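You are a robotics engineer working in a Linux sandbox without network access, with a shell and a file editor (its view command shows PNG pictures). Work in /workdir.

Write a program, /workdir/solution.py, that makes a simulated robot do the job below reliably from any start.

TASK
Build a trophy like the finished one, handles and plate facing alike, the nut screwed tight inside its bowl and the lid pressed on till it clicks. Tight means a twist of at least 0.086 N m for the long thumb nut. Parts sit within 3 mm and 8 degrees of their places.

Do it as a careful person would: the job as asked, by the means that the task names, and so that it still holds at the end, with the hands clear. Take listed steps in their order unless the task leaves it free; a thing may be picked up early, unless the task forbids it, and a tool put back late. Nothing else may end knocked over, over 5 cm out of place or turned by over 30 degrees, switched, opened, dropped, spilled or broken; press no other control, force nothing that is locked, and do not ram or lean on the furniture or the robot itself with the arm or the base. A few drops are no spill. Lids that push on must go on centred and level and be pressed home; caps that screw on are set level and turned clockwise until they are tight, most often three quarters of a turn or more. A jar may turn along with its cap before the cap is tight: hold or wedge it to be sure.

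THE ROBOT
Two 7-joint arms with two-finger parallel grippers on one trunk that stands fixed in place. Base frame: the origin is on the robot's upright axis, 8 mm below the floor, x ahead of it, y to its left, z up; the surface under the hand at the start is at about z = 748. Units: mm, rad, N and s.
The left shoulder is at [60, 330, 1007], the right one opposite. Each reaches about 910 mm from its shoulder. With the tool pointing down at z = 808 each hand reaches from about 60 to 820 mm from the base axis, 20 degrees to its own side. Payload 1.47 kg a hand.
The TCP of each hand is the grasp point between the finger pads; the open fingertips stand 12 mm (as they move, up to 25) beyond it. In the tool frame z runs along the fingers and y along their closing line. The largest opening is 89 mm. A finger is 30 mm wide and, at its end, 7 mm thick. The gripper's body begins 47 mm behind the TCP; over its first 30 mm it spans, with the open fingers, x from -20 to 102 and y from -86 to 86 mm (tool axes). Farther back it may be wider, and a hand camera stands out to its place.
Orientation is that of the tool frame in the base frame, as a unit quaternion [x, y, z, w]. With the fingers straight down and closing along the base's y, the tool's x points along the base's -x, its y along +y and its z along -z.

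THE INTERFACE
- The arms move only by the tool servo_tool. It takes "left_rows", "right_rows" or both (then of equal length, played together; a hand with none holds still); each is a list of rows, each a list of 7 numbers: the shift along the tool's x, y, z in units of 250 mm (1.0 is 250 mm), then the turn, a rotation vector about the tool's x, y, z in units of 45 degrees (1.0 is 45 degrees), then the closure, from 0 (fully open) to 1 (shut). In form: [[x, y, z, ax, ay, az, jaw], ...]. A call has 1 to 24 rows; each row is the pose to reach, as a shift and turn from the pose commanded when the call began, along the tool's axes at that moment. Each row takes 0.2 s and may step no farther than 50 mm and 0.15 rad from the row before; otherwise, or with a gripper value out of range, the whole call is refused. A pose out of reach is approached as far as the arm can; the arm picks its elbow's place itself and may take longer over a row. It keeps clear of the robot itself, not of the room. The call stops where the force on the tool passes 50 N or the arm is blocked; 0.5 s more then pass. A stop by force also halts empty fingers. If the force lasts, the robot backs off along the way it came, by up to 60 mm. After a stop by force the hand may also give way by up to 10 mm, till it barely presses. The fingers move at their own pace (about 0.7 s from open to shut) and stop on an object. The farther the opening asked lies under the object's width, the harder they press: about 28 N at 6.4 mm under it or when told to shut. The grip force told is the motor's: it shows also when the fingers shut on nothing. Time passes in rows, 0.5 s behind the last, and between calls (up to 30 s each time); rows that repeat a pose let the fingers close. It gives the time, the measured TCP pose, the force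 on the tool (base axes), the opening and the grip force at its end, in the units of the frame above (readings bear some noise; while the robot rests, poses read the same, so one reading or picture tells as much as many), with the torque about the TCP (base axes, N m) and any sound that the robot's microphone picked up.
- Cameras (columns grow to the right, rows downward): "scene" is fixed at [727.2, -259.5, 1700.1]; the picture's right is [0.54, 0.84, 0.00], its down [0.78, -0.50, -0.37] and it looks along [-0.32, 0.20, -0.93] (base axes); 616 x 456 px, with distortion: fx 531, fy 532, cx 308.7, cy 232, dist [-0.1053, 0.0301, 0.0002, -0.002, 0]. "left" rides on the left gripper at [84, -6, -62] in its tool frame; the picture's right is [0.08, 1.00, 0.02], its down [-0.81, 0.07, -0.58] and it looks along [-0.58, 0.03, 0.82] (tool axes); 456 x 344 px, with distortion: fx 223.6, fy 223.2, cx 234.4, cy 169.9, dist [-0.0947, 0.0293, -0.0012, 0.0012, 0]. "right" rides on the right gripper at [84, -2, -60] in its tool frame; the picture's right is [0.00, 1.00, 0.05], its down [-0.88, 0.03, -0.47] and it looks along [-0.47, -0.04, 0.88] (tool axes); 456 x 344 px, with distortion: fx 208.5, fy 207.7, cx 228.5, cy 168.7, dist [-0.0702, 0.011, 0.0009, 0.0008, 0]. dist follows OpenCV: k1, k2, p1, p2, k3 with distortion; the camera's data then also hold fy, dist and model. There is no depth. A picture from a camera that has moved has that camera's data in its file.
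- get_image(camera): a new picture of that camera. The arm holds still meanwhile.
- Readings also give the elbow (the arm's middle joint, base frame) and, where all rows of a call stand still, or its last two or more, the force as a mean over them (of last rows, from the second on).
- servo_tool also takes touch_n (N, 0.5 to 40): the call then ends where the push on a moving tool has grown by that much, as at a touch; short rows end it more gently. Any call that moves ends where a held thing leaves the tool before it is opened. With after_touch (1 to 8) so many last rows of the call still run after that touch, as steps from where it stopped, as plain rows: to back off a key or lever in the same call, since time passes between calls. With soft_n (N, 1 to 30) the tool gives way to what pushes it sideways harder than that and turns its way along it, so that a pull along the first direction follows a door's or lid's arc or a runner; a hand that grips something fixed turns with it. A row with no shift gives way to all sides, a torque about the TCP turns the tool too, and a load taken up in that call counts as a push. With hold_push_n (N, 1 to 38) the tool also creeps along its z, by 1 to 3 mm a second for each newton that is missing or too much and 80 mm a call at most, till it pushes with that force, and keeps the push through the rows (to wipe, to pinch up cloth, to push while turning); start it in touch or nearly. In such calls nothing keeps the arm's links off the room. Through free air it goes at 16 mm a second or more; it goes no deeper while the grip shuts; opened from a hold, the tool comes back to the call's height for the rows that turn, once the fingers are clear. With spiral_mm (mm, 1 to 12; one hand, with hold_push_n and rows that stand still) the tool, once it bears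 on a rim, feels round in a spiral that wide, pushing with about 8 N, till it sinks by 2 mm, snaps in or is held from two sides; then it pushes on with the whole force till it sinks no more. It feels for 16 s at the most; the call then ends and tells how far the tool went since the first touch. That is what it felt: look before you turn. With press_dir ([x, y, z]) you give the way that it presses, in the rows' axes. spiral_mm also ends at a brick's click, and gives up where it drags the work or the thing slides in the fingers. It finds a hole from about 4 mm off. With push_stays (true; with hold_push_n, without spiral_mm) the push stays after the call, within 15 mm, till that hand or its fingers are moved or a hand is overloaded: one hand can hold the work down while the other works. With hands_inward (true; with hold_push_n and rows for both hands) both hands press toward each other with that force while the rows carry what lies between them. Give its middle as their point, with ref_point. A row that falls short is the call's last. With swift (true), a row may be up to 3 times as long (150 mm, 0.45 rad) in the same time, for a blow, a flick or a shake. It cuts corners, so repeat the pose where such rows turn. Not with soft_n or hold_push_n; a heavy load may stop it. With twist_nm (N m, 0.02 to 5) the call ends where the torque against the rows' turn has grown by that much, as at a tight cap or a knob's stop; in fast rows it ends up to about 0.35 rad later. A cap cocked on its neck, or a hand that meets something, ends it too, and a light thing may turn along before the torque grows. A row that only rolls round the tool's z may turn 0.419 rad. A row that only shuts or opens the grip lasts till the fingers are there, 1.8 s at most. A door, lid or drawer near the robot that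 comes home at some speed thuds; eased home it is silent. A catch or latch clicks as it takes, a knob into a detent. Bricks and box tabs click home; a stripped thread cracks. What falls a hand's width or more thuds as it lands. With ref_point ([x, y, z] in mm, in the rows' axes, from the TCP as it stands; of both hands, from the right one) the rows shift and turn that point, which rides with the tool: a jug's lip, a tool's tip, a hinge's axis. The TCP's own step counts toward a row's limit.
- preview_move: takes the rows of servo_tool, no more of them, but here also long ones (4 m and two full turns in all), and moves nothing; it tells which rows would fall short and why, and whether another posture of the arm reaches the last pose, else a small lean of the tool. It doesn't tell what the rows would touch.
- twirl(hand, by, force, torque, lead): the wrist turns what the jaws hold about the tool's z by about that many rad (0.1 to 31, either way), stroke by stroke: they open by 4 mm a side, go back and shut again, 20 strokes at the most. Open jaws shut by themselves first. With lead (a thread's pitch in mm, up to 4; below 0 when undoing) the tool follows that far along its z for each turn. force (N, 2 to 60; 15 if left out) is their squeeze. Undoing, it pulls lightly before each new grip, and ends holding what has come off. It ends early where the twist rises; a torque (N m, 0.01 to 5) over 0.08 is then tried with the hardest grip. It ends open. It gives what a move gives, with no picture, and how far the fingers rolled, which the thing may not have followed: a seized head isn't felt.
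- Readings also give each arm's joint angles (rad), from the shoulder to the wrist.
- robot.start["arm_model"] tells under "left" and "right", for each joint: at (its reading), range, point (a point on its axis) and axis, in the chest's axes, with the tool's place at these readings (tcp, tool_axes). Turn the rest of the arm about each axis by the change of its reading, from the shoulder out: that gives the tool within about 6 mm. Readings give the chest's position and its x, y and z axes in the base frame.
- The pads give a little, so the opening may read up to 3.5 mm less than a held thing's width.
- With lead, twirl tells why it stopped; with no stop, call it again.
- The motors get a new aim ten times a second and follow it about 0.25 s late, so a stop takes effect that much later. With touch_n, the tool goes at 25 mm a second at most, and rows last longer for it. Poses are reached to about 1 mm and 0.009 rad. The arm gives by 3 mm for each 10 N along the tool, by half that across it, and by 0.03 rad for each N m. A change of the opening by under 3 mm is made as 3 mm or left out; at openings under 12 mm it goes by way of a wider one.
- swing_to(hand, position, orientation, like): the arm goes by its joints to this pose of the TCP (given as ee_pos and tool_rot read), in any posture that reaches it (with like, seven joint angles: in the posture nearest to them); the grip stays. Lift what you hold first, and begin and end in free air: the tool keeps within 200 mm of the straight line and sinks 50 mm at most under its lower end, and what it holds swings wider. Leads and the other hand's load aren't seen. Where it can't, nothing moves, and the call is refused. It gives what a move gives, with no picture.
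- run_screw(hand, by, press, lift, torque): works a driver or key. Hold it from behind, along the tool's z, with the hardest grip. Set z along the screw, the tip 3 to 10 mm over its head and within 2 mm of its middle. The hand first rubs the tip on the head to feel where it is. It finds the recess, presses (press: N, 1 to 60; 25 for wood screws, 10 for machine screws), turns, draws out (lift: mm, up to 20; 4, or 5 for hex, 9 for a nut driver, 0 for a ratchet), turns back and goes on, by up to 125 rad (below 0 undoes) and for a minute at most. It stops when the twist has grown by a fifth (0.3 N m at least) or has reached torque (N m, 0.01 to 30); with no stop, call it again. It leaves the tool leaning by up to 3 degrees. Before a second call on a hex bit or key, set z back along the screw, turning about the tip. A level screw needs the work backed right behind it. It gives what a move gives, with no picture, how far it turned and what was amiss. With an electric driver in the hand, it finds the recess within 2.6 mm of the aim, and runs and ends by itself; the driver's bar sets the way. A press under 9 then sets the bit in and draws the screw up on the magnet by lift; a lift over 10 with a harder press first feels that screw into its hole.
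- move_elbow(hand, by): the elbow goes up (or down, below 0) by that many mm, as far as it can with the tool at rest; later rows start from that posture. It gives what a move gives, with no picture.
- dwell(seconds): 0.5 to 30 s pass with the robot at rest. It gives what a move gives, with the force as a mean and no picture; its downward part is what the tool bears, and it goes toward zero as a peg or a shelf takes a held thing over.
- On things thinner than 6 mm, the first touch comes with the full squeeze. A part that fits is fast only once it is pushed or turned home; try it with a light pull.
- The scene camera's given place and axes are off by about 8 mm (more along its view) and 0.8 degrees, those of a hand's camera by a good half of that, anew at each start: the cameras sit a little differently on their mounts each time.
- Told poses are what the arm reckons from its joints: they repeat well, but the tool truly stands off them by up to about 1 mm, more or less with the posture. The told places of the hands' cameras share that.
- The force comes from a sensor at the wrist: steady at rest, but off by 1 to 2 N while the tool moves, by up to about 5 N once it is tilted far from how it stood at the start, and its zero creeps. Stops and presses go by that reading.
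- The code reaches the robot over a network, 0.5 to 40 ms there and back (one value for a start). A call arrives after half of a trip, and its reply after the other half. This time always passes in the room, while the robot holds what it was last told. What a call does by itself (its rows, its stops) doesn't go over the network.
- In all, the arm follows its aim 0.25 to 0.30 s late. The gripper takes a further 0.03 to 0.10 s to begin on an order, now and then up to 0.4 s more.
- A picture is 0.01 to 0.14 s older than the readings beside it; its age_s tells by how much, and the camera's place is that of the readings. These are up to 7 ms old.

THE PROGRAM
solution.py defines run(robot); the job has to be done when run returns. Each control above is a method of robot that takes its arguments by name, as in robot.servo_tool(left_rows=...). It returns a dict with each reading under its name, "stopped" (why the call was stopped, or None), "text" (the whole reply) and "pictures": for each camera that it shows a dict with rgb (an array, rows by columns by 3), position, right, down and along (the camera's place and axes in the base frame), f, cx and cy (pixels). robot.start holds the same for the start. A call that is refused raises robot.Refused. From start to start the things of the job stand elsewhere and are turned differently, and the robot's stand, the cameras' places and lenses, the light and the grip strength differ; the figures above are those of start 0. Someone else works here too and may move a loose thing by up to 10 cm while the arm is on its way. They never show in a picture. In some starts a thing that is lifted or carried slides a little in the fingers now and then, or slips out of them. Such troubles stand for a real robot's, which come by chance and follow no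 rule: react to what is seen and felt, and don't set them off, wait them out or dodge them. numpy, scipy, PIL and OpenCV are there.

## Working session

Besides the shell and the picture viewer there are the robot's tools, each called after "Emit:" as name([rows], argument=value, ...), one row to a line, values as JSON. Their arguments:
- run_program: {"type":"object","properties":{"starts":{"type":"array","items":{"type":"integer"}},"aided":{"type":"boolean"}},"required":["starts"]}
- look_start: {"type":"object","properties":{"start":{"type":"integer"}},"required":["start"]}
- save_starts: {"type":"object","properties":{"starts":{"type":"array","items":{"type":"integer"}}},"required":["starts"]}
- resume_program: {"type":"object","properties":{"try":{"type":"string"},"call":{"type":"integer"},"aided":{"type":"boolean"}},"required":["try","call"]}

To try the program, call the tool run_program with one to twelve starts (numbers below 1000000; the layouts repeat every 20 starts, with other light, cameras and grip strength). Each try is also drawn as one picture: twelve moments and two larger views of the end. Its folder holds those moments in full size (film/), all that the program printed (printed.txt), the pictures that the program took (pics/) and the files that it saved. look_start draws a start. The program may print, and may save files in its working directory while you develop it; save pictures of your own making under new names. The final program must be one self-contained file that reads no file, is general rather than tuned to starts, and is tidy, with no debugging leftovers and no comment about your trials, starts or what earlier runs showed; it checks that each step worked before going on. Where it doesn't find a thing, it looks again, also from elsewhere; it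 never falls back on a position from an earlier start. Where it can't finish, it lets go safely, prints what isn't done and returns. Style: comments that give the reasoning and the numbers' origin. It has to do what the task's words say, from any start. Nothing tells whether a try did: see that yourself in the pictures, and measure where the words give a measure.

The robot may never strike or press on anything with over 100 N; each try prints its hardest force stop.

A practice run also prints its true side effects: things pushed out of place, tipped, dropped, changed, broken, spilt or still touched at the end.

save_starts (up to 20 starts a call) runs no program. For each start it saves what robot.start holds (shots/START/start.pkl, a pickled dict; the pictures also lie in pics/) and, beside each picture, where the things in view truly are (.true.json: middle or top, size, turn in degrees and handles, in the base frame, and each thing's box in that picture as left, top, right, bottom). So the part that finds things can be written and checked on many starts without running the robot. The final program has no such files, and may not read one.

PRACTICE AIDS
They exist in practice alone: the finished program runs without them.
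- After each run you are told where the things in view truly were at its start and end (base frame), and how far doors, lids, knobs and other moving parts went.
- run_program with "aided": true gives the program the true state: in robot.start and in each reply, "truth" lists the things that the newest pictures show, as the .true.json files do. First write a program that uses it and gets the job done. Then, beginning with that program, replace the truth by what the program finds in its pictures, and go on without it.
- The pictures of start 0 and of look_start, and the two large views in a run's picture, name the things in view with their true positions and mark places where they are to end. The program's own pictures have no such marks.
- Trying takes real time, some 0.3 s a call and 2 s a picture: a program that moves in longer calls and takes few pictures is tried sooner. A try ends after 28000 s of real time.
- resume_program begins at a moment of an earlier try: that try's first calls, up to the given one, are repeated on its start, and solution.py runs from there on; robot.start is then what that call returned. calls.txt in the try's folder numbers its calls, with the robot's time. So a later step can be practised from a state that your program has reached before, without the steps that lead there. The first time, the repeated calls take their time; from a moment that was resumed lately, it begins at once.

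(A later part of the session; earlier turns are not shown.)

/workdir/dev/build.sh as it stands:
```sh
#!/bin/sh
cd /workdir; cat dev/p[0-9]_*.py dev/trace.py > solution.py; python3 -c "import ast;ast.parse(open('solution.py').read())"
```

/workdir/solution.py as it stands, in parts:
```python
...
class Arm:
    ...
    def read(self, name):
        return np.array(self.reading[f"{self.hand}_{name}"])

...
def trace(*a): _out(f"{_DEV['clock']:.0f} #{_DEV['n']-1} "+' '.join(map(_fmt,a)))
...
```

```bash
cd /workdir && cat dev/p6_task.py
```

```text
# ----------------------------------------------------------------------- the job

# Where the left hand takes its pictures (x, y, yaw and tilt in degrees); the right mirrors it.
SURVEY = [(440, 470, 0, 30), (440, 250, 0, 30), (440, 30, 0, 30),
          (560, 120, -90, 10), (520, 200, -165, 10), (560, 330, 90, 10)]
# Later surveys add these, so as to see what was hidden or in glare.
ELSEWHERE = [(0, 0, 0, 0), (30, 50, 25, -10), (-20, -30, -10, -10)]
NUT_TRAVEL = 6.0           # from resting on the thread to tight: six turns of 1 mm
TIGHT = 0.12               # N m: the task's 0.086, and 0.03 for the wrist sensor's error
ABOVE = 35.0               # from this far over the rod, the camera sees its tip past the part
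TRIES = 8                  # for each part


def entry_height(name):
    """The height above the table at which a part's foot meets what guides it."""
    return {"plate": BASE_TOP + POST_HEIGHT, "lid": 162.0}.get(name, ROD_TOP)


def skew(part, seat):
    """By how much a part is turned out of its place."""
    turned = turn_of(inv(seat) @ part.pose)[2]
    return wrapped(turned, PERIOD[part.name]) if part.name in PERIOD else 0.0


class Builder:
    """Does the job step by step; done counts the PLACES that are filled."""

    def __init__(self, robot):
        self.arms = [Arm(robot, "left"), Arm(robot, "right")]
        self.bench, self.held, self.done = None, None, 0
        self.arrived = False                   # the next part may be on the trophy already
        self.elsewhere = itertools.cycle(ELSEWHERE)
        self.sides = itertools.cycle(rad((0, 50, -50)))

    @property
    def clicked(self):
        return any(arm.heard_click for arm in self.arms)

    def count_done(self, done):
        """What is on the trophy counts as part of the base from then on."""
        self.done, self.arrived = done, False
        self.bench.base.shape = Shape(SHAPES["base"].pieces + [
            moved(place, piece) for name, place in PLACES[:done] for piece in SHAPES[name].pieces
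        ], spacing=3.5)
        for arm in self.arms:
            arm.heard_click = False

    # ---- looking

    def go(self, arm, at, opening=OPEN):
        """Takes an empty hand to a pose, with the other one out of its way."""
        for other in self.arms:
            if other is not arm:
                other.park()
        arm.travel(at, opening)

    def widest(self, at, least):
        """How far the jaws may open here, to give the camera a free view."""
        points = self.bench.obstacles()
        return max([least] + [width for width in (50, OPEN) if room(at, points, width, least) > 10])

    def survey(self):
        """Finds the base and all parts that are still needed, in twelve pictures."""
        fingers, views, stops = [], [], np.add(SURVEY, next(self.elsewhere))
        for arm in self.arms:
            pictures = []
            for x, y, yaw, tilt in stops:
                self.go(arm, tool_pose((x, arm.side * y, CRUISE), arm.side * rad(yaw), rad(tilt)))
                pictures.append(arm.picture())
            views += [View(picture, arm, OPEN) for picture in pictures]
            # In the mean of all pictures only the fingers stay sharp.
            mean = np.uint8(np.mean([picture["rgb"] for picture in pictures], 0))
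            fingers.append(View(dict(pictures[0], rgb=mean), arm, OPEN))
        if self.bench is None:
            self.bench = Bench(fingers, views)
        else:
            names = [name for name, _ in PLACES[self.done:]]
            self.bench.find_trays(views, np.zeros(1))
            self.bench.take_stock(views, names, fallen=names[:1])
        self.bench.map_surface(views)
        trace("SURVEY", self.bench.table, *self.bench.trays, self.bench.base)

    def look_at(self, point, bearing, distance=170):
        """A picture of a point from about 60 degrees above it, and from about this side."""
        points = self.bench.obstacles()
        arms = sorted(self.arms, key=lambda arm: norm(arm.aim[:3, 3] - point))
        for slack, farther, arm, (yaw, tilt) in itertools.product(
                rad((0, 20, -20, 40, -40)), (0, 40, 90), arms, rad([(0, 0), (180, 60)])):
            at = tool_pose(0, bearing + slack + yaw, tilt)
            at[:3, 3] = point - moved(at @ arm.mount, (distance + farther) * Z)
            if at[2, 3] > self.bench.table + 70 and room(at, points) > 15 and arm.reaches(at):
                self.go(arm, at)
                return arm.view()
        raise Setback("no camera can get near")

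    def lose(self, part, why):
        self.bench.forget(part.name)
        raise Setback(f"the {part.name} {why}")

    def confirm(self, part, views, earlier=()):
        """Corrects a part's pose by closer pictures, or counts it as lost if it isn't there."""
        others = self.bench.others(part)
        probe = fit(Thing(part.name, part.pose), views, RESTING, (8, 6, 4, 3, 2), others)
        trace("confirm", probe)
        if probe.support < 0.3:
            self.lose(part, "isn't where it was")
        part.pose = fit(part if earlier else probe, [*views, *earlier], others=others).pose

    def inspect(self, part):
        """Looks at both sides of the plate or of a lying nut to tell which is which."""
        axis, sides = {"plate": Y, "nut": Z}[part.name], (-1, 1)
        views = [self.look_at(part.middle, heading(part.pose[:3, :3] @ axis * s)) for s in sides]
        self.confirm(part, views)
        if part.name == "plate":
            marks = [lettering(view, part, side) for view, side in zip(views, sides)]
        else:
            marks = [bore(view, part, height) for view, height in zip(views, (0, 40))]
        if marks[1] > marks[0]:
            middle = pose(part.shape.middle)
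            part.pose = part.pose @ middle @ turn(np.pi * np.roll(axis, 1)) @ inv(middle)
        trace("inspect", np.array(marks) * 100, part)
        return views

    def hold_of(self, part, move, view):
        """How the part really sits in the fingers. One picture hardly tells a slide from a
        shift aside, so it takes the least of both that explains the picture."""
        gripped, ratings = view.tool @ inv(move.hold), {}
        trace("expected", Thing(part.name, gripped))
        closing, axis = view.tool[:3, 1], gripped[:3, 2]
        for slide in np.arange(-0.7 * SLIDE, 1.5 * SLIDE):
            slid = raised(gripped, -slide)
            probe = fit(Thing(part.name, slid), [view], HELD, (4, 3, 2, 2), [self.bench.base],
                        np.c_[np.cross(closing, axis), closing, axis])
            shift = norm((probe.pose - slid)[:2, 3])
            ratings[probe] = probe.support - 0.07 * shift - 0.05 * (slide != 0)
        part.pose = max(ratings, key=ratings.get).pose
        trace("in hand", max(ratings, key=ratings.get), (part.pose - gripped)[:3, 3])
        return inv(part.pose) @ view.tool

    def find_base(self, view, part):
        """Refines the base's pose, or takes a new one if it has clearly been pushed."""
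        base = self.bench.base
        pushed = fit(copy.copy(base), [view], RESTING, (8, 6, 6, 4, 3, 2, 2), [part])
        probe = fit(copy.copy(base), [view], KNOWN, (6, 4, 3, 2, 2), [part])
        level = view.tool[2, 2] > -0.4         # such a hand sees only the bowl, against the room
        if pushed.support > probe.support + 0.08 and not level:
            probe = pushed
        trace("base", probe, "PUSHED" * (probe is pushed))
        if probe.support < (0.15 if level else 0.35):
            self.lose(base, "isn't where it was")
        base.pose = probe.pose

    def on_trophy(self, name, place, view=None):
        """The part as a picture shows it in its place, turned whichever way, or None."""
        base = self.bench.base
        part = Thing(name, base.pose @ place)
        view = view or self.look_at(part.middle, heading(-base.pose[:3, 1]) + next(self.sides), 200)
        self.find_base(view, part)
        if name == "plate":                    # its slot leaves it no turn
            fit(part, [view], SEATED, others=[base])
        else:
            part = fit_turned(name, part.pose, [view], SEATED, [base])
        trace("placed", part)
        off = norm((part.pose - base.pose @ place)[:3, 3])
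        return part if part.support > SEEN and off < 3 else None

    # ---- handling

    def grasp(self, part, move, lift, views=()):
        """Comes down on a part and shuts the jaws on it, looking twice on the way."""
        arm = move.arm
        above = raised(part.pose @ move.hold, lift)
        self.go(arm, above, self.widest(above, move.opening))
        self.confirm(part, [arm.view()], views)
        take, arm.opening = part.pose @ move.hold, move.opening
        arm.follow([arm.aim, raised(take, lift)])
        if arm.lower(take[2, 3], 4) and arm.aim[2, 3] > take[2, 3] + 1.5:
            tips = box((-10, 10), np.multiply((-1, 1), arm.width / 2 + 4), (fingertip(arm.width),))
            self.bench.felt.append(moved(arm.aim, tips))
            raise Setback(f"the hand met something on its way to the {part.name}")
        self.confirm(part, [arm.view()], views)
        self.shut_on(part, arm, move.width)

    def shut_on(self, part, arm, width):
        opening = arm.opening
        arm.set_jaws(0)
        trace("gripped", arm.width, arm.read("finger_force"))
        if abs(arm.width - width) > min(4.5, width / 2):       # the pads give by up to 3.5
            arm.set_jaws(opening)
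            self.lose(part, "wasn't between the jaws")

    def pick(self, part, move, lift, views):
        self.grasp(part, move, lift, views)
        self.held = part, move, part.pose, lift
        move.arm.follow([raised(move.arm.aim, 15)], 5)         # slowly off a peg
        move.arm.follow([raised(move.arm.aim, lift - 15)], 15)

    def let_go(self, move, rise):
        move.arm.set_jaws(max(move.width + 8, 14))
        self.held = None
        move.arm.follow([raised(move.arm.aim, rise)], 15)

    def set_down(self, part, move, rest, rise):
        move.arm.follow(carrying_way(self.bench, part, move, raised(rest @ move.hold, rise)), 30)
        move.arm.lower((rest @ move.hold)[2, 3] - 3, 3)
        part.pose = rest
        self.let_go(move, rise)

    def thread(self, part, move, place):
        """Carries the held part over its place, feels it onto the rod or into the slot,
        and lowers it until it bears."""
        arm, base = move.arm, self.bench.base
        entry = entry_height(part.name) - place[2, 3]
        planned = base.pose @ place @ move.twin @ move.hold
        arm.follow(carrying_way(self.bench, part, move, raised(planned, entry + ABOVE)), 30)
        self.arrived = True
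        for _ in range(3):
            view = arm.view()
            hold = self.hold_of(part, move, view)
            self.find_base(view, part)
            seat = base.pose @ place @ move.twin @ hold
            lowest = min(seat[2, 3], planned[2, 3])
            arm.follow([raised(seat, entry + SLIDE)], 10)
            if not arm.lower(lowest + max(entry - 5, 2.5), 1.5) or self.feel_in(arm, seat):
                bears = arm.lower(lowest - 5, 3)
                trace("seated", (arm.tool - seat)[:3, 3], bears)
                if arm.width < 1:
                    raise Setback(f"the {part.name} slipped out")
                if not bears and self.done > 1:
                    self.count_done(self.done - 1)
                    raise Setback(f"nothing bears the {part.name}")
                # The plate can also go down outside its posts, 6 mm across from the slot.
                if arm.aim[2, 3] < seat[2, 3] + SLIDE and abs((inv(seat) @ arm.aim)[1, 3]) < 3.5:
                    return
            arm.follow([raised(arm.aim, planned[2, 3] + entry + ABOVE - arm.aim[2, 3])], 5)
        raise Setback(f"the {part.name} doesn't go down to its place")

    @staticmethod
    def feel_in(arm, seat):
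        """After an early touch, finds the way in by a spiral; returns whether the part is in.
        One that has slid in the fingers may be in already, and then can't go sideways."""
        touch, eased = arm.aim[2, 3], raised(arm.aim, 1.5)
        trace("CAUGHT", touch - seat[2, 3])
        if touch < seat[2, 3] + SLIDE:
            arm.follow([eased])
            inside = arm.follow([eased @ pose(5 * Y)], 0.5, touch_n=3)
            trace("sideways", inside, (arm.tool - eased)[:3, 3], arm.read("ft_force"))
            arm.follow([eased])
            if inside:
                return True
        arm.push_down(5, [arm.aim] * 3, spiral_mm=4)
        trace("spiral", (arm.tool - seat)[:3, 3])
        return arm.aim[2, 3] < touch - 2

    def mount(self, part, move, place):
        """Puts the held part on the trophy. Returns it as it is then seen there, or None."""
        arm = move.arm
        self.thread(part, move, place)
        if part.name == "lid":
            self.press_lid(arm)
        clear = self.bench.table + entry_height(part.name) + ABOVE + move.hold[2, 3]
        self.let_go(move, clear - arm.aim[2, 3])
        if part.name in ("plate", "nut"):      # this hand's camera would see them edge-on
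            return self.on_trophy(part.name, place)
        arm.set_jaws(self.widest(arm.aim, arm.opening))
        return self.on_trophy(part.name, place, arm.view())

    def press_lid(self, arm):
        """Presses no harder than it takes; such catches need up to about 35 N."""
        for force in (12, 20, 28, 38):
            arm.push_down(force, [arm.aim] * 8)
            if self.clicked:
                trace("SNAP", force)
                return
        arm.follow([arm.aim])
        arm.heard_click = arm.follow([raised(arm.aim, 10)], 1, touch_n=4)   # it holds anyway
        if not self.clicked:
            raise Setback("the lid didn't click")

    def straighten(self, part, seat):
        """Turns a part on the rod until it faces the right way."""
        goal = part.pose @ turn(-skew(part, seat) * Z)
        for move in moves(self.bench, self.arms, part, part.pose, HOVER, goal, HOVER)[:1]:
            self.grasp(part, move, HOVER)
            straight = part.pose @ turn(-skew(part, seat) * Z) @ inv(part.pose) @ move.arm.aim
            move.arm.follow([straight], 2)
            self.let_go(move, HOVER)

    def tighten(self, nut, place):
        """Screws the nut down from above, and feels whether it has reached the bowl's floor."""
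        base, grip = self.bench.base, grips(nut, nut.pose)[0]
        options = stances(self.bench, self.arms, nut, nut.pose, grip, 25, (16,))
        if not options:
            raise Setback("no hand reaches the nut from above")
        arm = max(options, key=lambda arm: options[arm].merit)
        hold = options[arm].twin @ grip.hold
        self.go(arm, arm.within_reach(raised(nut.pose @ hold, 45)))
        self.find_base(arm.view(), nut)
        home = base.pose @ place @ hold
        gap = self.gap_under_nut(arm, home)
        arm.set_jaws(grip.width + 18)
        arm.lower(home[2, 3] + gap, 4)
        self.shut_on(nut, arm, grip.width)
        arm.push_down(4, [arm.aim] * 5)        # so that the thread catches
        stiff = arm.twirl(max(gap, 0) + 1.5, TIGHT)
        trace("twirled", arm.reading["stopped"], (arm.tool - home)[:3, 3])
        home[:3, :3] = tool_pose(0, heading(arm.aim[:3, 0]))[:3, :3]      # the wrist has rolled
        gap = self.gap_under_nut(arm, home)
        if stiff and gap > NUT_TRAVEL / 2:
            arm.set_jaws(grip.width + 18)
            arm.lower(home[2, 3] + gap, 4)
            arm.twirl(min(gap - NUT_TRAVEL, 0) - 0.5, 2 * TIGHT)
            arm.set_jaws(grip.width + 18)
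            raise Setback("the nut jammed on its thread")
        if not stiff:
            raise Setback("the nut isn't tight yet")

    @staticmethod
    def gap_under_nut(arm, home):
        """Touches the nut's top with shut fingers; home is the grip on a nut that is down."""
        top = raised(home, SHAPES["nut"].corners[:, 2].max() - GRIPS["nut"][1])
        above = raised(top, NUT_TRAVEL + 8)
        arm.follow([above], 10)
        arm.set_jaws(0)
        arm.lower(top[2, 3] - 5, 1.5)
        gap = arm.aim[2, 3] - top[2, 3] + fingertip(GRIPS["nut"][0]) - fingertip(0)
        trace("gap", gap)
        arm.follow([above], 10)
        return gap

    def slide_clear(self, part):
        """Drags a flat part out of a tray's corner with a fingertip's corner in its hole.
        Returns whether there was room to gain."""
        plan = sliding_plan(self.bench, self.arms, part)
        if not plan:
            return False
        arm, hook, shift = plan
        above = raised(part.pose @ hook, HOVER)
        self.go(arm, above, self.widest(above, 0))
        self.confirm(part, [arm.view()])
        at, arm.opening = part.pose @ hook, 0
        arm.follow([arm.aim, raised(at, 40)])
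        arm.lower(at[2, 3] - 6, 2.5)
        trace("hook", (arm.tool - at)[:3, 3])
        if abs(arm.aim[2, 3] - at[2, 3] + 2) < 3.5:            # the corner sinks in by 2 mm
            arm.push_down(5, between(arm.aim, pose(shift) @ arm.aim, 2))
        arm.follow([raised(arm.aim, HOVER)], 20)
        arm.set_jaws(self.widest(arm.aim, 0))
        steps = np.arange(-30.0, 31, 1.5)
        spots = part.pose[:3, 3] + shift / 2 + box(steps, steps, (0,))
        found = search(part.name, [arm.view()], spots, resting_poses(part.name),
                       self.bench.others(part))
        if not found or found[0].support < SEEN:
            self.lose(part, "was lost from sight")
        trace("SLID", shift, found[0].middle - part.middle, found[0], *self.bench.trays)
        part.pose = found[0].pose
        return True

    def relay(self, part, goal, rise, views):
        """Puts a part down on a bare spot from where one hand can finish with it."""
        plan = relay_plan(self.bench, self.arms, part, goal, rise)
        if not plan:
            self.lose(part, "can't be gripped where it is")
        move, rest = plan
        trace("RELAY", rest[:3, 3], move.arm.hand)
        self.pick(part, move, HOVER, views)
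        self.set_down(part, move, rest @ move.twin, HOVER)

    def bring_base_near(self):
        """Where no hand would get over the finished top with 10 mm to spare, takes the base
        by its rod and moves it 35 mm nearer, barely off the table."""
        base = self.bench.base
        top = moved(base.pose, ROD + 220 * Z)
        arm = min(self.arms, key=lambda arm: norm(arm.points[0] - top))
        inward = unit((arm.points[0] - top) * (X + Y))
        if arm.posture(tool_pose(top - 10 * inward, heading(-inward))) is not None:
            return
        shifts = revolved([(35, 0)], 24)
        shift, gaps = roomiest_shift(self.bench, base, shifts[shifts @ inward > 22])
        rest = pose(shift) @ base.pose
        found = moves(self.bench, [arm], base, base.pose, 30, rest, 30)
        trace("NEARER", shift, gaps, len(found))
        if found and gaps[-1] > 2:
            self.grasp(base, found[0], 30)
            arm.follow([raised(arm.aim, 4), pose(shift + 4 * Z) @ arm.aim], 3)
            arm.lower(arm.aim[2, 3] - 6, 1.5)
            base.pose = rest
            self.let_go(found[0], 30)
            self.confirm(base, [arm.view()])

    def fetch(self, parts, place, lift):
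        """Mounts whichever of these like parts is easiest to take, and returns it as it is
        then seen. Where one move can't do that, it only gets a part to a better spot."""
        bench, name, views = self.bench, parts[0].name, []
        if name == "plate" or (name == "nut" and not parts[0].upright):
            views = self.inspect(parts[0])
        goal, rise = bench.base.pose @ place, entry_height(name) - place[2, 3] + ABOVE
        plans = [(move, part) for part in parts
                 for move in moves(bench, self.arms, part, part.pose, lift, goal, rise)[:1]]
        if not plans:
            if name not in ("collar", "plinth") or not self.slide_clear(parts[0]):
                self.relay(parts[0], goal, rise, views)
            return None
        move, part = max(plans, key=lambda plan: plan[0].merit)
        trace("MOVE", part, move.arm.hand, move.merit, np.degrees(np.arcsin(move.hold[2, 0])), move.opening)
        self.pick(part, move, lift, views)
        bench.parts = [other for other in bench.parts if other is not part]
        return self.mount(part, move, place)

    def advance(self):
        """Takes one step toward getting the next part onto the trophy."""
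        name, place = PLACES[self.done]
        loose = raised(place, NUT_TRAVEL if name == "nut" else 0)
        if not self.arrived and not (self.bench and self.bench.named(name)):
            self.survey()
        if self.arrived or not self.bench.named(name):
            self.arrived = False
            part = self.on_trophy(name, loose) or self.on_trophy(name, place)
        else:
            if name not in ("nut", "lid"):     # till then the rod's tip stands free
                self.bring_base_near()
            part = self.fetch(self.bench.named(name), loose, HOVER)
        if part is None:
            return
        self.arrived, seat = True, self.bench.base.pose @ place
        if name == "lid" and not self.clicked:
            self.fetch([part], place, ABOVE)
        elif name in ("plinth", "bowl") and abs(skew(part, seat)) > rad(4):
            self.straighten(part, seat)
        else:
            if name == "nut":
                self.tighten(part, place)
                trace("tight", self.on_trophy(*PLACES[-3]))
            self.count_done(self.done + 1)

    def free_hands(self):
        """After a setback: puts back what is still held, and lifts the hands clear."""
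        if self.held:
            part, move, rest, lift = self.held
            arm = move.arm
            self.bench.forget(part.name)
            try:
                if arm.width > 1:
                    back = move._replace(postures=(arm.read("joint angles"), move.postures[0]))
                    self.set_down(part, back, rest, lift)
            except Setback:                    # the way back is barred: straight down, then
                if self.held and arm.width > 1:
                    arm.lower(self.bench.table, 4)
                    self.let_go(move, HOVER)
            self.held = None
        for arm in self.arms:
            if arm.aim[2, 3] < CRUISE - 15:
                arm.follow(arm.climb(arm.aim, CRUISE))


def run(robot):
    builder, tries = Builder(robot), collections.Counter()
    while builder.done < len(PLACES) and tries[builder.done] < TRIES:
        tries[builder.done] += 1
        try:
            builder.advance()
        except Setback as setback:
            print(f"Setback with the {PLACES[builder.done][0]}: {setback}")
            trace("SETBACK", setback)
            with contextlib.suppress(Setback):
                builder.free_hands()
    for arm in builder.arms:
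        with contextlib.suppress(Setback):
            arm.park()
    if builder.done < len(PLACES):
        print("Not done, still to be fitted:", ", ".join(name for name, _ in PLACES[builder.done:]))
    else:
        print("The trophy is built: the nut is tight and the lid has clicked.")
```

```bash
cd /workdir && cat > dev/final.sh <<'EOF'
#!/bin/sh
cd /workdir; cat dev/p[0-9]_*.py | grep -vE '^\s*trace(_call)?\(' > solution.py; python3 -c "import ast;ast.parse(open('solution.py').read())"; grep -n trace solution.py; wc -l solution.py
EOF
sh dev/final.sh; sh dev/build.sh
```

```text
1622 solution.py
```

Emit:
run_program(starts=[63,64,65,68,69,71,75,78], aided=true)

```text
start 63: the program ran to its end; ended at 769 s after 335 calls; force stops 0; side effects: none; picture: runs/021_start63/film.png
truly, at the start (base frame, mm): marble trophy base middle [489.0, -22.0, 807.0], turned 56.0 degrees; trophy plate middle [561.0, 132.0, 752.0], turned -178.0 degrees; trophy plinth middle [585.0, 246.0, 743.0], turned -167.0 degrees; trophy collar middle [515.0, 227.0, 740.0], turned -12.0 degrees; trophy column middle [503.0, 161.0, 757.0], turned -114.0 degrees; trophy collar middle [489.0, -156.0, 740.0], turned 25.0 degrees; trophy stem middle [466.0, -250.0, 748.0], turned -5.0 degrees; trophy bowl middle [560.0, -184.0, 754.0], turned 128.0 degrees; long thumb nut middle [522.0, -390.0, 740.0], turned 167.0 degrees; star lid middle [533.0, -318.0, 767.0], turned -102.0 degrees; red trophy parts tray middle [539.0, 188.0, 741.0], turned -100.0 degrees; blue trophy parts tray middle [517.0, -241.0, 739.0], turned -102.0 degrees; paint brush middle [639.0, -262.0, 738.0], turned 85.0 degrees; paint brush middle [664.0, -264.0, 738.0], turned 88.0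 degrees; finished trophy middle [638.0, 430.0, 841.0], turned -106.0 degrees; greeting card middle [767.0, 227.0, 733.0], turned -131.0 degrees
truly, at the end (base frame, mm): marble trophy base middle [489.0, -22.0, 807.0], turned 56.0 degrees; trophy plate middle [524.0, -45.0, 778.0], turned 56.0 degrees; trophy plinth middle [477.0, -14.0, 769.0], turned -34.0 degrees; trophy collar middle [477.0, -14.0, 780.0], turned -29.0 degrees; trophy column middle [478.0, -14.0, 805.0], turned -53.0 degrees; trophy collar middle [477.0, -14.0, 830.0], turned 6.0 degrees; trophy stem middle [477.0, -14.0, 846.0], turned 66.0 degrees; trophy bowl middle [477.0, -14.0, 876.0], turned 56.0 degrees; long thumb nut middle [477.0, -14.0, 889.0], turned -99.0 degrees; star lid middle [477.0, -14.0, 919.0], turned -124.0 degrees
truly, parts that move: shavings drawer slides from 0 (shut) to 60 (open) mm: 0 at the start, 0 to 0 on the way, 0 at the end; glue gun stand switch turns from -12 (shut) to 12 (open) degrees: -12 at the start, -12 to -12 on the way, -12 at the end
Setback with the plinth: stopped in row 4 (left hand): the held thing left the tool; the commanded pose is now the measured one
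The trophy is built: the nut is tight and the lid has clicked.
clock 769 real 1438 pics 71

start 64: the program ran to its end; ended at 682 s after 279 calls; force stops 0; side effects: none; picture: runs/021_start64/film.png
truly, at the start (base frame, mm): marble trophy base middle [423.0, 71.0, 821.0], turned -130.0 degrees; trophy plate middle [480.0, -185.0, 766.0], turned 14.0 degrees; trophy plinth middle [489.0, -108.0, 757.0], turned 25.0 degrees; trophy collar middle [403.0, -84.0, 754.0], turned -95.0 degrees; trophy column middle [392.0, -183.0, 771.0], turned -162.0 degrees; trophy collar middle [418.0, 365.0, 754.0], turned 161.0 degrees; trophy stem middle [399.0, 294.0, 762.0], turned -82.0 degrees; trophy bowl middle [488.0, 351.0, 768.0], turned 9.0 degrees; long thumb nut middle [439.0, -283.0, 754.0], turned 11.0 degrees; star lid middle [459.0, 269.0, 781.0], turned 84.0 degrees; red trophy parts tray middle [458.0, -133.0, 755.0], turned -95.0 degrees; blue trophy parts tray middle [444.0, 309.0, 753.0], turned -104.0 degrees; paint brush middle [603.0, -123.0, 752.0], turned 91.0 degrees; paint brush middle [641.0, -142.0, 752.0], turned 84.0 degrees; blunt pencil middle [550.0, -441.0, 750.0], turned 41.0 degrees; blunt pencil middle [630.0, -411.0, 750.0], turned 87.0 degrees
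truly, at the end (base frame, mm): marble trophy base middle [424.0, 71.0, 821.0], turned -130.0 degrees; trophy plate middle [391.0, 98.0, 792.0], turned -130.0 degrees; trophy plinth middle [434.0, 62.0, 783.0], turned 50.0 degrees; trophy collar middle [435.0, 62.0, 794.0], turned -18.0 degrees; trophy column middle [435.0, 61.0, 819.0], turned 68.0 degrees; trophy collar middle [435.0, 62.0, 844.0], turned 30.0 degrees; trophy stem middle [435.0, 62.0, 860.0], turned -137.0 degrees; trophy bowl middle [435.0, 62.0, 890.0], turned -131.0 degrees; star lid middle [435.0, 62.0, 933.0], turned -130.0 degrees; finished trophy middle [539.0, 541.0, 855.0], turned -94.0 degrees; blue trophy parts tray middle [445.0, 308.0, 753.0], turned -104.0 degrees; blunt pencil middle [550.0, -441.0, 750.0], turned 41.0 degrees
truly, parts that move: glue gun stand switch turns from -12 (shut) to 12 (open) degrees: -12 at the start, -12 to -12 on the way, -12 at the end; sharpener crank turns from 0 (shut) to 360 (open) degrees: -0 at the start, -0 to -0 on the way, -0 at the end
The trophy is built: the nut is tight and the lid has clicked.
clock 682 real 1273 pics 54

start 65: the program ran to its end; ended at 824 s after 350 calls; force stops 0; side effects: none; picture: runs/021_start65/film.png
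truly, at the start (base frame, mm): marble trophy base middle [513.0, 73.0, 811.0], turned 11.0 degrees; trophy plate middle [482.0, -158.0, 757.0], turned -53.0 degrees; trophy plinth middle [463.0, -77.0, 748.0], turned -80.0 degrees; trophy collar middle [380.0, -102.0, 745.0], turned 22.0 degrees; trophy column middle [396.0, -152.0, 762.0], turned 7.0 degrees; trophy collar middle [449.0, 353.0, 745.0], turned -71.0 degrees; trophy stem middle [452.0, 261.0, 753.0], turned -172.0 degrees; trophy bowl middle [503.0, 315.0, 759.0], turned 118.0 degrees; long thumb nut middle [436.0, -279.0, 745.0], turned -177.0 degrees; star lid middle [508.0, -304.0, 767.0], turned 159.0 degrees; blue trophy parts tray middle [480.0, 280.0, 744.0], turned -97.0 degrees; red trophy parts tray middle [442.0, -122.0, 746.0], turned -82.0 degrees; paint brush middle [579.0, -219.0, 742.0], turned 99.0 degrees; paint brush middle [630.0, -179.0, 742.0], turned 86.0 degrees; blunt pencil middle [548.0, -464.0, 740.0], turned 58.0 degrees
truly, at the end (base frame, mm): marble trophy base middle [513.0, 74.0, 811.0], turned 12.0 degrees; trophy plate middle [521.0, 33.0, 783.0], turned 12.0 degrees; trophy plinth middle [510.0, 88.0, 774.0], turned -168.0 degrees; trophy collar middle [510.0, 88.0, 835.0], turned 31.0 degrees; trophy column middle [511.0, 88.0, 810.0], turned 19.0 degrees; trophy collar middle [511.0, 88.0, 785.0], turned -125.0 degrees; trophy stem middle [511.0, 88.0, 851.0], turned -138.0 degrees; trophy bowl middle [511.0, 88.0, 880.0], turned -168.0 degrees; long thumb nut middle [510.0, 88.0, 893.0], turned -157.0 degrees; star lid middle [511.0, 88.0, 923.0], turned -168.0 degrees; blunt pencil middle [548.0, -464.0, 740.0], turned 58.0 degrees; finished trophy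 middle [623.0, 503.0, 845.0], turned -49.0 degrees
truly, parts that move: glue gun stand switch turns from -12 (shut) to 12 (open) degrees: -12 at the start, -12 to -12 on the way, -12 at the end; sharpener crank turns from 0 (shut) to 360 (open) degrees: -0 at the start, -0 to -0 on the way, -0 at the end; shavings drawer slides from 0 (shut) to 60 (open) mm: 0 at the start, 0 to 0 on the way, 0 at the end
Setback with the collar: the collar isn't where it was
Setback with the nut: the nut isn't where it was
The trophy is built: the nut is tight and the lid has clicked.
clock 824 real 1428 pics 83

start 68: the program ran to its end; ended at 861 s after 369 calls; force stops 0; side effects: none; picture: runs/021_start68/film.png
truly, at the start (base frame, mm): marble trophy base middle [545.0, -130.0, 809.0], turned 159.0 degrees; trophy plate middle [555.0, 18.0, 755.0], turned -165.0 degrees; trophy plinth middle [551.0, 128.0, 746.0], turned 72.0 degrees; trophy collar middle [477.0, 132.0, 743.0], turned 94.0 degrees; trophy column middle [455.0, 67.0, 760.0], turned -116.0 degrees; trophy collar middle [399.0, -243.0, 743.0], turned 140.0 degrees; trophy stem middle [374.0, -316.0, 751.0], turned -71.0 degrees; trophy bowl middle [473.0, -240.0, 757.0], turned -141.0 degrees; long thumb nut middle [427.0, -372.0, 747.0], turned 180.0 degrees; star lid middle [419.0, -479.0, 765.0], turned 175.0 degrees; blue trophy parts tray middle [426.0, -303.0, 742.0], turned -97.0 degrees; paint brush middle [568.0, -373.0, 740.0], turned 91.0 degrees; red trophy parts tray middle [517.0, 85.0, 744.0], turned -102.0 degrees; paint brush middle [603.0, -362.0, 740.0], turned 82.0 degrees; finished trophy middle [574.0, 284.0, 843.0], turned -130.0 degrees; blunt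 pencil middle [500.0, -609.0, 738.0], turned 53.0 degrees
truly, at the end (base frame, mm): marble trophy base middle [545.0, -130.0, 809.0], turned 159.0 degrees; trophy plate middle [560.0, -91.0, 781.0], turned 159.0 degrees; trophy plinth middle [540.0, -143.0, 772.0], turned 69.0 degrees; trophy collar middle [540.0, -143.0, 833.0], turned -180.0 degrees; trophy column middle [541.0, -143.0, 808.0], turned 149.0 degrees; trophy collar middle [541.0, -143.0, 783.0], turned -136.0 degrees; trophy stem middle [540.0, -143.0, 849.0], turned 164.0 degrees; trophy bowl middle [541.0, -143.0, 878.0], turned -21.0 degrees; long thumb nut middle [540.0, -143.0, 891.0], turned 85.0 degrees; star lid middle [541.0, -143.0, 921.0], turned 160.0 degrees; blunt pencil middle [500.0, -609.0, 738.0], turned 53.0 degrees; blue trophy parts tray middle [426.0, -303.0, 742.0], turned -97.0 degrees
truly, parts that move: glue gun stand switch turns from -12 (shut) to 12 (open) degrees: -12 at the start, -12 to -12 on the way, -12 at the end
Setback with the plate: stopped in row 1 (left hand): the held thing left the tool; the commanded pose is now the measured one
Setback with the plate: stopped in row 4 (left hand): the held thing left the tool; the commanded pose is now the measured one
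The trophy is built: the nut is tight and the lid has clicked.
clock 861 real 1655 pics 86

start 69: the program ran to its end; ended at 664 s after 276 calls; force stops 0; side effects: none; picture: runs/021_start69/film.png
truly, at the start (base frame, mm): marble trophy base middle [569.0, -12.0, 817.0], turned 134.0 degrees; trophy plate middle [569.0, 169.0, 763.0], turned 87.0 degrees; trophy plinth middle [631.0, 241.0, 754.0], turned 118.0 degrees; trophy collar middle [558.0, 274.0, 751.0], turned 71.0 degrees; trophy column middle [517.0, 221.0, 768.0], turned -132.0 degrees; trophy collar middle [476.0, -148.0, 751.0], turned 87.0 degrees; trophy stem middle [491.0, -198.0, 759.0], turned 51.0 degrees; trophy bowl middle [557.0, -150.0, 765.0], turned 127.0 degrees; long thumb nut middle [479.0, -377.0, 751.0], turned 122.0 degrees; star lid middle [532.0, -253.0, 777.0], turned 85.0 degrees; blue trophy parts tray middle [511.0, -209.0, 750.0], turned -86.0 degrees; red trophy parts tray middle [563.0, 216.0, 752.0], turned -121.0 degrees; paint brush middle [647.0, -254.0, 748.0], turned 80.0 degrees; paint brush middle [672.0, -258.0, 748.0], turned 83.0 degrees; finished trophy middle [607.0, 440.0, 852.0], turned -68.0 degrees; blunt pencil middle [558.0, -494.0, 746.0], turned 81.0 degrees
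truly, at the end (base frame, mm): marble trophy base middle [568.0, -11.0, 817.0], turned 133.0 degrees; trophy plate middle [599.0, 17.0, 789.0], turned 133.0 degrees; trophy plinth middle [558.0, -20.0, 780.0], turned 43.0 degrees; trophy collar middle [559.0, -21.0, 841.0], turned -96.0 degrees; trophy column middle [559.0, -20.0, 816.0], turned -2.0 degrees; trophy collar middle [559.0, -21.0, 791.0], turned -155.0 degrees; trophy stem middle [559.0, -21.0, 857.0], turned -118.0 degrees; trophy bowl middle [558.0, -21.0, 887.0], turned 132.0 degrees; long thumb nut middle [558.0, -21.0, 900.0], turned 102.0 degrees; star lid middle [558.0, -21.0, 929.0], turned -47.0 degrees; blunt pencil middle [558.0, -494.0, 746.0], turned 81.0 degrees; finished trophy middle [607.0, 440.0, 852.0], turned -68.0 degrees
truly, parts that move: sharpener crank turns from 0 (shut) to 360 (open) degrees: -0 at the start, -0 to -0 on the way, -0 at the end
The trophy is built: the nut is tight and the lid has clicked.
clock 664 real 1238 pics 54

start 71: the program ran to its end; ended at 716 s after 307 calls; force stops 0; side effects: none; picture: runs/021_start71/film.png
truly, at the start (base frame, mm): marble trophy base middle [548.0, -127.0, 817.0], turned -1.0 degrees; trophy plate middle [625.0, -394.0, 762.0], turned -11.0 degrees; trophy plinth middle [624.0, -292.0, 753.0], turned -85.0 degrees; trophy collar middle [562.0, -267.0, 750.0], turned 96.0 degrees; trophy column middle [560.0, -354.0, 767.0], turned 39.0 degrees; trophy collar middle [531.0, 133.0, 750.0], turned -96.0 degrees; trophy stem middle [515.0, 79.0, 758.0], turned 60.0 degrees; trophy bowl middle [616.0, 138.0, 764.0], turned 70.0 degrees; long thumb nut middle [601.0, -500.0, 750.0],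 turned 112.0 degrees; star lid middle [594.0, 8.0, 777.0], turned -34.0 degrees; blue trophy parts tray middle [572.0, 73.0, 749.0], turned -97.0 degrees; red trophy parts tray middle [592.0, -328.0, 751.0], turned -97.0 degrees; finished trophy middle [601.0, 338.0, 851.0], turned -108.0 degrees; paint brush middle [716.0, -364.0, 748.0], turned 89.0 degrees; blunt pencil middle [667.0, -658.0, 746.0], turned 67.0 degrees; blunt pencil middle [732.0, -641.0, 746.0], turned 83.0 degrees
truly, at the end (base frame, mm): marble trophy base middle [548.0, -127.0, 817.0], turned -1.0 degrees; trophy plate middle [625.0, -394.0, 762.0], turned -11.0 degrees; trophy plinth middle [624.0, -292.0, 753.0], turned -85.0 degrees; trophy collar middle [562.0, -267.0, 750.0], turned 96.0 degrees; trophy column middle [560.0, -354.0, 767.0], turned 39.0 degrees; trophy collar middle [531.0, 133.0, 750.0], turned -96.0 degrees; trophy stem middle [515.0, 79.0, 758.0], turned 60.0 degrees; trophy bowl middle [616.0, 138.0, 764.0], turned 70.0 degrees; long thumb nut middle [601.0, -500.0, 750.0], turned 112.0 degrees; star lid middle [594.0, 8.0, 777.0], turned -34.0 degrees
Setback with the plate: the plate isn't where it was
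Setback with the plate: the plate isn't where it was
Setback with the plate: the plate isn't where it was
Setback with the plate: the plate isn't where it was
Setback with the plate: the plate isn't where it was
Setback with the plate: the plate isn't where it was
Setback with the plate: the plate isn't where it was
Setback with the plate: the plate isn't where it was
Not done, still to be fitted: plate, plinth, collar, column, collar, stem, bowl, nut, lid
clock 716 real 1544 pics 120

start 75: the program ran to its end; ended at 757 s after 322 calls; force stops 0; side effects: none; picture: runs/021_start75/film.png
truly, at the start (base frame, mm): marble trophy base middle [567.0, 127.0, 805.0], turned 139.0 degrees; trophy plate middle [445.0, -40.0, 750.0], turned -16.0 degrees; trophy plinth middle [458.0, -129.0, 741.0], turned 76.0 degrees; trophy collar middle [526.0, -126.0, 738.0], turned 95.0 degrees; trophy column middle [522.0, -68.0, 755.0], turned -128.0 degrees; trophy collar middle [523.0, 277.0, 738.0], turned 129.0 degrees; trophy stem middle [491.0, 335.0, 746.0], turned -57.0 degrees; trophy bowl middle [426.0, 261.0, 752.0], turned -147.0 degrees; long thumb nut middle [614.0, -251.0, 738.0], turned 167.0 degrees; star lid middle [524.0, -264.0, 761.0], turned 40.0 degrees; blue trophy parts tray middle [472.0, 320.0, 737.0], turned 104.0 degrees; red trophy parts tray middle [496.0, -95.0, 739.0], turned 91.0 degrees; paint brush middle [654.0, -102.0, 736.0], turned 91.0 degrees; paint brush middle [694.0, -90.0, 736.0], turned 102.0 degrees
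truly, at the end (base frame, mm): marble trophy base middle [566.0, 126.0, 805.0], turned 139.0 degrees; trophy plate middle [594.0, 158.0, 776.0], turned 139.0 degrees; trophy plinth middle [557.0, 116.0, 767.0], turned 139.0 degrees; trophy collar middle [557.0, 116.0, 828.0], turned -156.0 degrees; trophy column middle [557.0, 115.0, 803.0], turned -163.0 degrees; trophy collar middle [558.0, 116.0, 778.0], turned 169.0 degrees; trophy stem middle [557.0, 115.0, 844.0], turned 143.0 degrees; trophy bowl middle [557.0, 115.0, 874.0], turned -41.0 degrees; long thumb nut middle [557.0, 116.0, 887.0], turned 153.0 degrees; star lid middle [557.0, 115.0, 917.0], turned -41.0 degrees; finished trophy middle [493.0, 603.0, 839.0], turned -95.0 degrees
truly, parts that move: glue gun stand switch turns from -12 (shut) to 12 (open) degrees: -12 at the start, -12 to -12 on the way, -12 at the end; sharpener crank turns from 0 (shut) to 360 (open) degrees: -0 at the start, -0 to -0 on the way, -0 at the end
Setback with the nut: stopped in row 11 (right hand): the held thing left the tool; the commanded pose is now the measured one
The trophy is built: the nut is tight and the lid has clicked.
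clock 757 real 1342 pics 70

start 78: the program ran to its end; ended at 955 s after 420 calls; force stops 0; side effects: none; picture: runs/021_start78/film.png
truly, at the start (base frame, mm): marble trophy base middle [696.0, -94.0, 806.0], turned -59.0 degrees; trophy plate middle [502.0, -249.0, 752.0], turned -82.0 degrees; trophy plinth middle [497.0, -341.0, 743.0], turned 11.0 degrees; trophy collar middle [587.0, -351.0, 740.0], turned 92.0 degrees; trophy column middle [574.0, -218.0, 757.0], turned 178.0 degrees; trophy collar middle [656.0, 10.0, 740.0], turned -73.0 degrees; trophy stem middle [671.0, 114.0, 748.0], turned -34.0 degrees; trophy bowl middle [582.0, 62.0, 754.0], turned 114.0 degrees; long thumb nut middle [566.0, -477.0, 740.0], turned 120.0 degrees; star lid middle [585.0, 145.0, 766.0], turned -63.0 degrees; red trophy parts tray middle [538.0, -274.0, 741.0], turned 92.0 degrees; paint brush middle [695.0, -357.0, 737.0], turned 83.0 degrees; blue trophy parts tray middle [622.0, 101.0, 739.0], turned 75.0 degrees; paint brush middle [736.0, -353.0, 737.0], turned 85.0 degrees; wooden door plaque middle [837.0, -329.0, 738.0], turned 123.0 degrees; blunt pencil middle [709.0, -621.0, 735.0], turned 81.0 degrees
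truly, at the end (base frame, mm): marble trophy base middle [671.0, -99.0, 806.0], turned 103.0 degrees; trophy plate middle [712.0, -89.0, 778.0], turned 103.0 degrees; trophy plinth middle [658.0, -103.0, 769.0], turned 103.0 degrees; trophy collar middle [658.0, -103.0, 780.0], turned 13.0 degrees; trophy column middle [658.0, -103.0, 805.0], turned -123.0 degrees; trophy collar middle [658.0, -102.0, 830.0], turned -6.0 degrees; trophy stem middle [658.0, -103.0, 846.0], turned -94.0 degrees; trophy bowl middle [658.0, -103.0, 876.0], turned 103.0 degrees; star lid middle [658.0, -103.0, 918.0], turned -76.0 degrees
Setback with the plate: the arm fell short of its aim
Setback with the plate: the base isn't where it was
Setback with the plinth: the plinth doesn't go down to its place
The trophy is built: the nut is tight and the lid has clicked.
clock 955 real 1725 pics 92
```

```bash
cd /workdir; grep -v '^    \.' runs/021_start71/trace.txt | grep -E 'stock plate|confirm|SURVEY|SETB' | cut -c1-260 | head -30; cat dev/env.py | head -80
```

```text
45 #11 stock plate <plate 0.66 [ 624.7 -393.9  765. ] y-191 t0 E[-0.3  0.1  3. ] t0 dy180> <plate 0.54 [ 625.9 -396.1  765. ] y-189 t0 E[ 0.9 -2.1  3. ] t0 dy-178>
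45 #11 SURVEY 741.67 <tray 0.66 [ 594.2 -328.6  748.9] y83 t0 E[ 2.2 -0.6 -2.1] t0 dy0> <tray 0.67 [573.   73.6 748.9] y82 t0 E[-19.  401.6  -2.1] t0 dy-1> <base 0.60 [ 548.2 -127.6  816. ] y-1 t0 E[ 0.2 -0.6 -1. ] t0 dy0>
86 #13 confirm <plate 0.65 [ 625.1 -395.   761.7] y-12 t0 E[ 0.1 -1.  -0.3] t0 dy-1>
92 #14 confirm <plate 0.08 [ 603.7 -390.6  761.7] y-11 t0 E[-21.3   3.4  -0.3] t0 dy-0>
92 #14 SETBACK the plate isn't where it was
133 #26 stock plate <plate 0.61 [ 624.9 -394.3  761.7] y-190 t0 E[-0.1 -0.3 -0.3] t0 dy-179> <plate 0.51 [ 625.  -394.3  762.5] y-190 t2 E[-0.  -0.3  0.5] t0 dy-179>
133 #26 SURVEY 741.67 <tray 0.68 [ 593.5 -328.6  747.9] y83 t0 E[ 1.5 -0.6 -3.1] t0 dy0> <tray 0.55 [572.7  75.4 747.9] y82 t0 E[-19.3 403.4  -3.1] t0 dy-1> <base 0.70 [ 547.7 -127.4  816. ] y-1 t0 E[-0.3 -0.4 -1. ] t0 dy0>
174 #28 confirm <plate 0.56 [ 624.4 -394.4  761.7] y-11 t0 E[-0.6 -0.4 -0.3] t0 dy-0>
180 #29 confirm <plate 0.07 [ 599.7 -389.2  761.7] y-13 t0 E[-25.3   4.8  -0.3] t0 dy-2>
180 #29 SETBACK the plate isn't where it was
219 #41 stock plate <plate 0.62 [ 624.7 -394.4  761.7] y-191 t0 E[-0.3 -0.4 -0.3] t0 dy-180> <plate 0.51 [ 624.9 -394.5  763.2] y-191 t1 E[-0.1 -0.5  1.2] t0 dy-180>
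219 #41 SURVEY 741.67 <tray 0.61 [ 595.1 -328.7  747.9] y83 t0 E[ 3.1 -0.7 -3.1] t0 dy-0> <tray 0.59 [572.6  74.5 747.9] y82 t0 E[-19.4 402.5  -3.1] t0 dy-1> <base 0.69 [ 548.1 -127.5  816. ] y-1 t0 E[ 0.1 -0.5 -1. ] t0 dy0>
264 #43 confirm <plate 0.68 [ 625.1 -394.5  761.7] y-191 t0 E[ 0.1 -0.5 -0.3] t0 dy-180>
270 #44 confirm <plate 0.15 [ 602.2 -389.9  761.7] y-12 t0 E[-22.8   4.1  -0.3] t0 dy-1>
270 #44 SETBACK the plate isn't where it was
312 #56 stock plate <plate 0.66 [ 624.7 -394.9  761.7] y-191 t0 E[-0.3 -0.9 -0.3] t0 dy-180> <plate 0.60 [ 624.8 -394.6  763.1] y-192 t2 E[-0.2 -0.6  1.1] t0 dy179>
312 #56 SURVEY 741.67 <tray 0.63 [ 595.  -328.7  747.9] y83 t0 E[ 3.  -0.7 -3.1] t0 dy-0> <tray 0.62 [571.8  73.4 747.9] y82 t0 E[-20.2 401.4  -3.1] t0 dy-1> <base 0.69 [ 547.9 -127.7  816. ] y-1 t0 E[-0.1 -0.7 -1. ] t0 dy0>
353 #58 confirm <plate 0.77 [ 624.4 -394.6  761.7] y-10 t0 E[-0.6 -0.6 -0.3] t0 dy1>
360 #59 confirm <plate 0.03 [ 628.5 -395.6  761.7] y-11 t0 E[ 3.5 -1.6 -0.3] t0 dy0>
360 #59 SETBACK the plate isn't where it was
400 #71 stock plate <plate 0.62 [ 625.2 -394.1  761.7] y-191 t0 E[ 0.2 -0.1 -0.3] t0 dy-180> <plate 0.51 [ 625.2 -394.3  762.3] y-191 t2 E[ 0.2 -0.3  0.3] t0 dy-180>
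400 #71 SURVEY 741.67 <tray 0.69 [ 593.7 -328.   747.9] y83 t0 E[ 1.7 -0.  -3.1] t0 dy0> <tray 0.53 [570.8  75.4 747.9] y82 t0 E[-21.2 403.4  -3.1] t0 dy-1> <base 0.71 [ 547.8 -127.4  816. ] y-1 t0 E[-0.2 -0.4 -1. ] t0 dy0>
442 #73 confirm <plate 0.76 [ 624.9 -394.6  761.7] y-11 t0 E[-0.1 -0.6 -0.3] t0 dy0>
449 #74 confirm <plate 0.03 [ 597.5 -388.9  761.7] y-12 t0 E[-27.5   5.1  -0.3] t0 dy-1>
449 #74 SETBACK the plate isn't where it was
489 #86 stock plate <plate 0.54 [ 625.  -393.9  761.7] y-190 t0 E[ 0.   0.1 -0.3] t0 dy-179> <plate 0.50 [ 624.6 -394.3  763. ] y-192 t3 E[-0.4 -0.3  1. ] t0 dy179>
489 #86 SURVEY 741.67 <tray 0.58 [ 594.7 -325.   747.9] y83 t0 E[ 2.7  3.  -3.1] t0 dy-0> <tray 0.59 [572.   73.8 747.9] y83 t0 E[-20.  401.8  -3.1] t0 dy-0> <base 0.66 [ 547.8 -127.4  816. ] y-1 t0 E[-0.2 -0.4 -1. ] t0 dy0>
531 #88 confirm <plate 0.60 [ 624.9 -394.3  761.7] y-11 t0 E[-0.1 -0.3 -0.3] t0 dy-0>
537 #89 confirm <plate 0.12 [ 598.5 -388.6  761.7] y-13 t0 E[-26.5   5.4  -0.3] t0 dy-2>
537 #89 SETBACK the plate isn't where it was
import sys,pickle,time,glob,os,json
_d='/workdir/dev/'
for _f in sorted(glob.glob(_d+'p[0-9]_*.py'))+[_d+'trace.py']: exec(compile(open(_f).read(),_f,'exec'))
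np.set_printoptions(suppress=True,precision=2,linewidth=200)
class FakeArm: pass
NAMES={'marble trophy base':'base','trophy plate':'plate','trophy plinth':'plinth','trophy collar':'collar','trophy column':'column','trophy stem':'stem','trophy bowl':'bowl','long thumb nut':'nut','star lid':'lid','finished trophy':'finished trophy','red trophy parts tray':'tray','blue trophy parts tray':'tray'}
def truth_thing(t):
    n=NAMES[t['name']]; T=pose(t['centre'])@turn(Z*rad(t['yaw']))
    if t['tilt']>45: T=T@turn(Y*np.pi/2)
    return Thing(n,T@pose(-SHAPES[n].middle))
def load(run):
    S=pickle.load(open(run+'/shots.pkl','rb')); arms={}; truth={}
    for s in S:
        for t in s.get('truth') or []:
            if t['name'] in NAMES: truth.setdefault((t['name'],round(t['centre'][1]/50) if 'collar' in t['name'] else 0),truth_thing(t))
        h=s['cam']
        if h=='scene': continue
        if h not in arms:
            a=arms[h]=FakeArm(); a.name=h; a.told_mount=inv(s['T'][h])@told_pose(s['pic']); a.mount=a.told_mount.copy()
        s['v']=View(s['pic'],arms[h],s['width'][h])
    return S,arms,list(truth.values())
def tile(ims,cols,name='/workdir/view/s.png'):
    h=max(i.shape[0] for i in ims); w=max(i.shape[1] for i in ims)
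    ims=[cv2.copyMakeBorder(i,0,h-i.shape[0],0,w-i.shape[1],0) for i in ims]
    while len(ims)%cols: ims.append(ims[0]*0)
    cv2.imwrite(name,np.vstack([np.hstack(ims[i:i+cols]) for i in range(0,len(ims),cols)]))
def draw(v,things,size=None,around=None,sc=2,mask=None,text='',gamma=1):
    im=v.rgb[:,:,::-1].copy(); o=np.zeros(2); out=(int(im.shape[1]*sc),int(im.shape[0]*sc))
    if around is not None:
        p=v.project(around); c=(p.min(0)+p.max(0))/2; r=(p.max(0)-p.min(0)).max()/2+6; sc=size/2/r; o=c-r; out=(size,size)
    im=cv2.warpAffine(im,np.array([[sc,0,-o[0]*sc],[0,sc,-o[1]*sc]]),out,flags=cv2.INTER_CUBIC)
    im=(255*(im/255.)**gamma).astype(np.uint8)
    for t in things:
        for p in v.outline(t.looks,t.pose,[x for x in things if x is not t],mask)[1]:
            cv2.circle(im,tuple(np.int32((p-o)*sc*8)),8,(0,255,0),-1,cv2.LINE_AA,3)
    cv2.putText(im,text,(3,14),0,.5,(255,255,0),1)
    return im
def true_cal(S,arms,truth,names=('base','plinth','column','collar','bowl','plate'),verbose=False):
    "mounts from the true places"
    T=[t for t in truth if t.name in names]
    for h,a in arms.items():
        V=[s['v'] for s in S if s['cam']==h and s['tag']=='cal']
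        if not V: continue
        for reach in (6,5,4,3,2,2,1.5):
            A=[];B=[]
            for v in V:
                for t in T:
                    p,g,o,l=evidence(v,t.shape,t.pose,reach); A.append(-twist_terms(p,g,v.camera)); B.append(o)
            A=np.vstack(A);B=np.concatenate(B); x=np.linalg.solve(A.T@A+np.diag(1/np.square([4]*3+[.01]*3)),A.T@B)
            a.mount=a.mount@pose(x[:3])@turn(x[3:])
        D=inv(a.told_mount)@a.mount
        if verbose: print(h,D[:3,3],np.degrees(turn_of(D)))
def finger_views():
    V=[]
    for p,t,m in pickle.load(open('/workdir/dev/fingers.pkl','rb')):
        a=FakeArm(); a.told_mount,a.mount=t,m; v=View(p,a,88.8); v.tool=np.eye(4); V.append(v)
    return V
def load_cal(r,like=None):
    S,arms,truth=load(r); D=pickle.load(open('/workdir/dev/true_mounts.pkl','rb'))[like or r]
    for h,a in arms.items(): a.mount=a.told_mount@D[h]
    return S,arms,truth
def views(run,idx=None):
    S=pickle.load(open(f'/workdir/runs/{run}/views.pkl','rb')); V={}
    for i in (range(len(S)) if idx is None else idx):
        s=S[i]; a=FakeArm(); a.hand=s['cam']; l=[x for x in S if x['cam']==s['cam']][-1]; a.told_mount,a.mount,a.wood=s['told'],(s if i>11 else l)['mount'],l['wood']
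        v=V[i]=View(dict(s['pic'],rgb=cv2.imdecode(s['pic']['rgb'],1)),a,s['width']); v.raw=s['truth']; v.truth=[truth_thing(t) for t in s['truth'] if t['name'] in NAMES]
    return V
def nearest(v,name): return min([t for t in v.truth if t.name==name],key=lambda t:norm(t.middle-v.tool[:3,3]),default=None)
import re
def marks(run,tag): return [(int(m[1]),m[2]) for m in re.finditer(r'#(\d+) '+tag+r' <(\w+)',open(f'/workdir/runs/{run}/trace.txt').read())]
def builder_of(run,first=0,cache=True):
    "a Builder with the bench from a run's first survey"
    k=int(run.split('start')[1])%20
    class R: start=pickle.load(open(f'/workdir/shots/{k}/start.pkl','rb'))
    B=Builder(R); S=pickle.load(open(f'/workdir/runs/{run}/views.pkl','rb'))[first:first+12]; F=[];V=[]
    _DEV['truth']=[t for s in S for t in s['truth']]
    for a in B.arms:
        P=[dict(s['pic'],rgb=cv2.imdecode(s['pic']['rgb'],1)) for s in S if s['cam']==a.hand]
        a.told_mount=a.mount=[s for s in S if s['cam']==a.hand][0]['told']
        V+=[View(p,a,OPEN) for p in P]; F.append(View(dict(P[0],rgb=np.uint8(np.mean([p['rgb'] for p in P],0))),a,OPEN))
```

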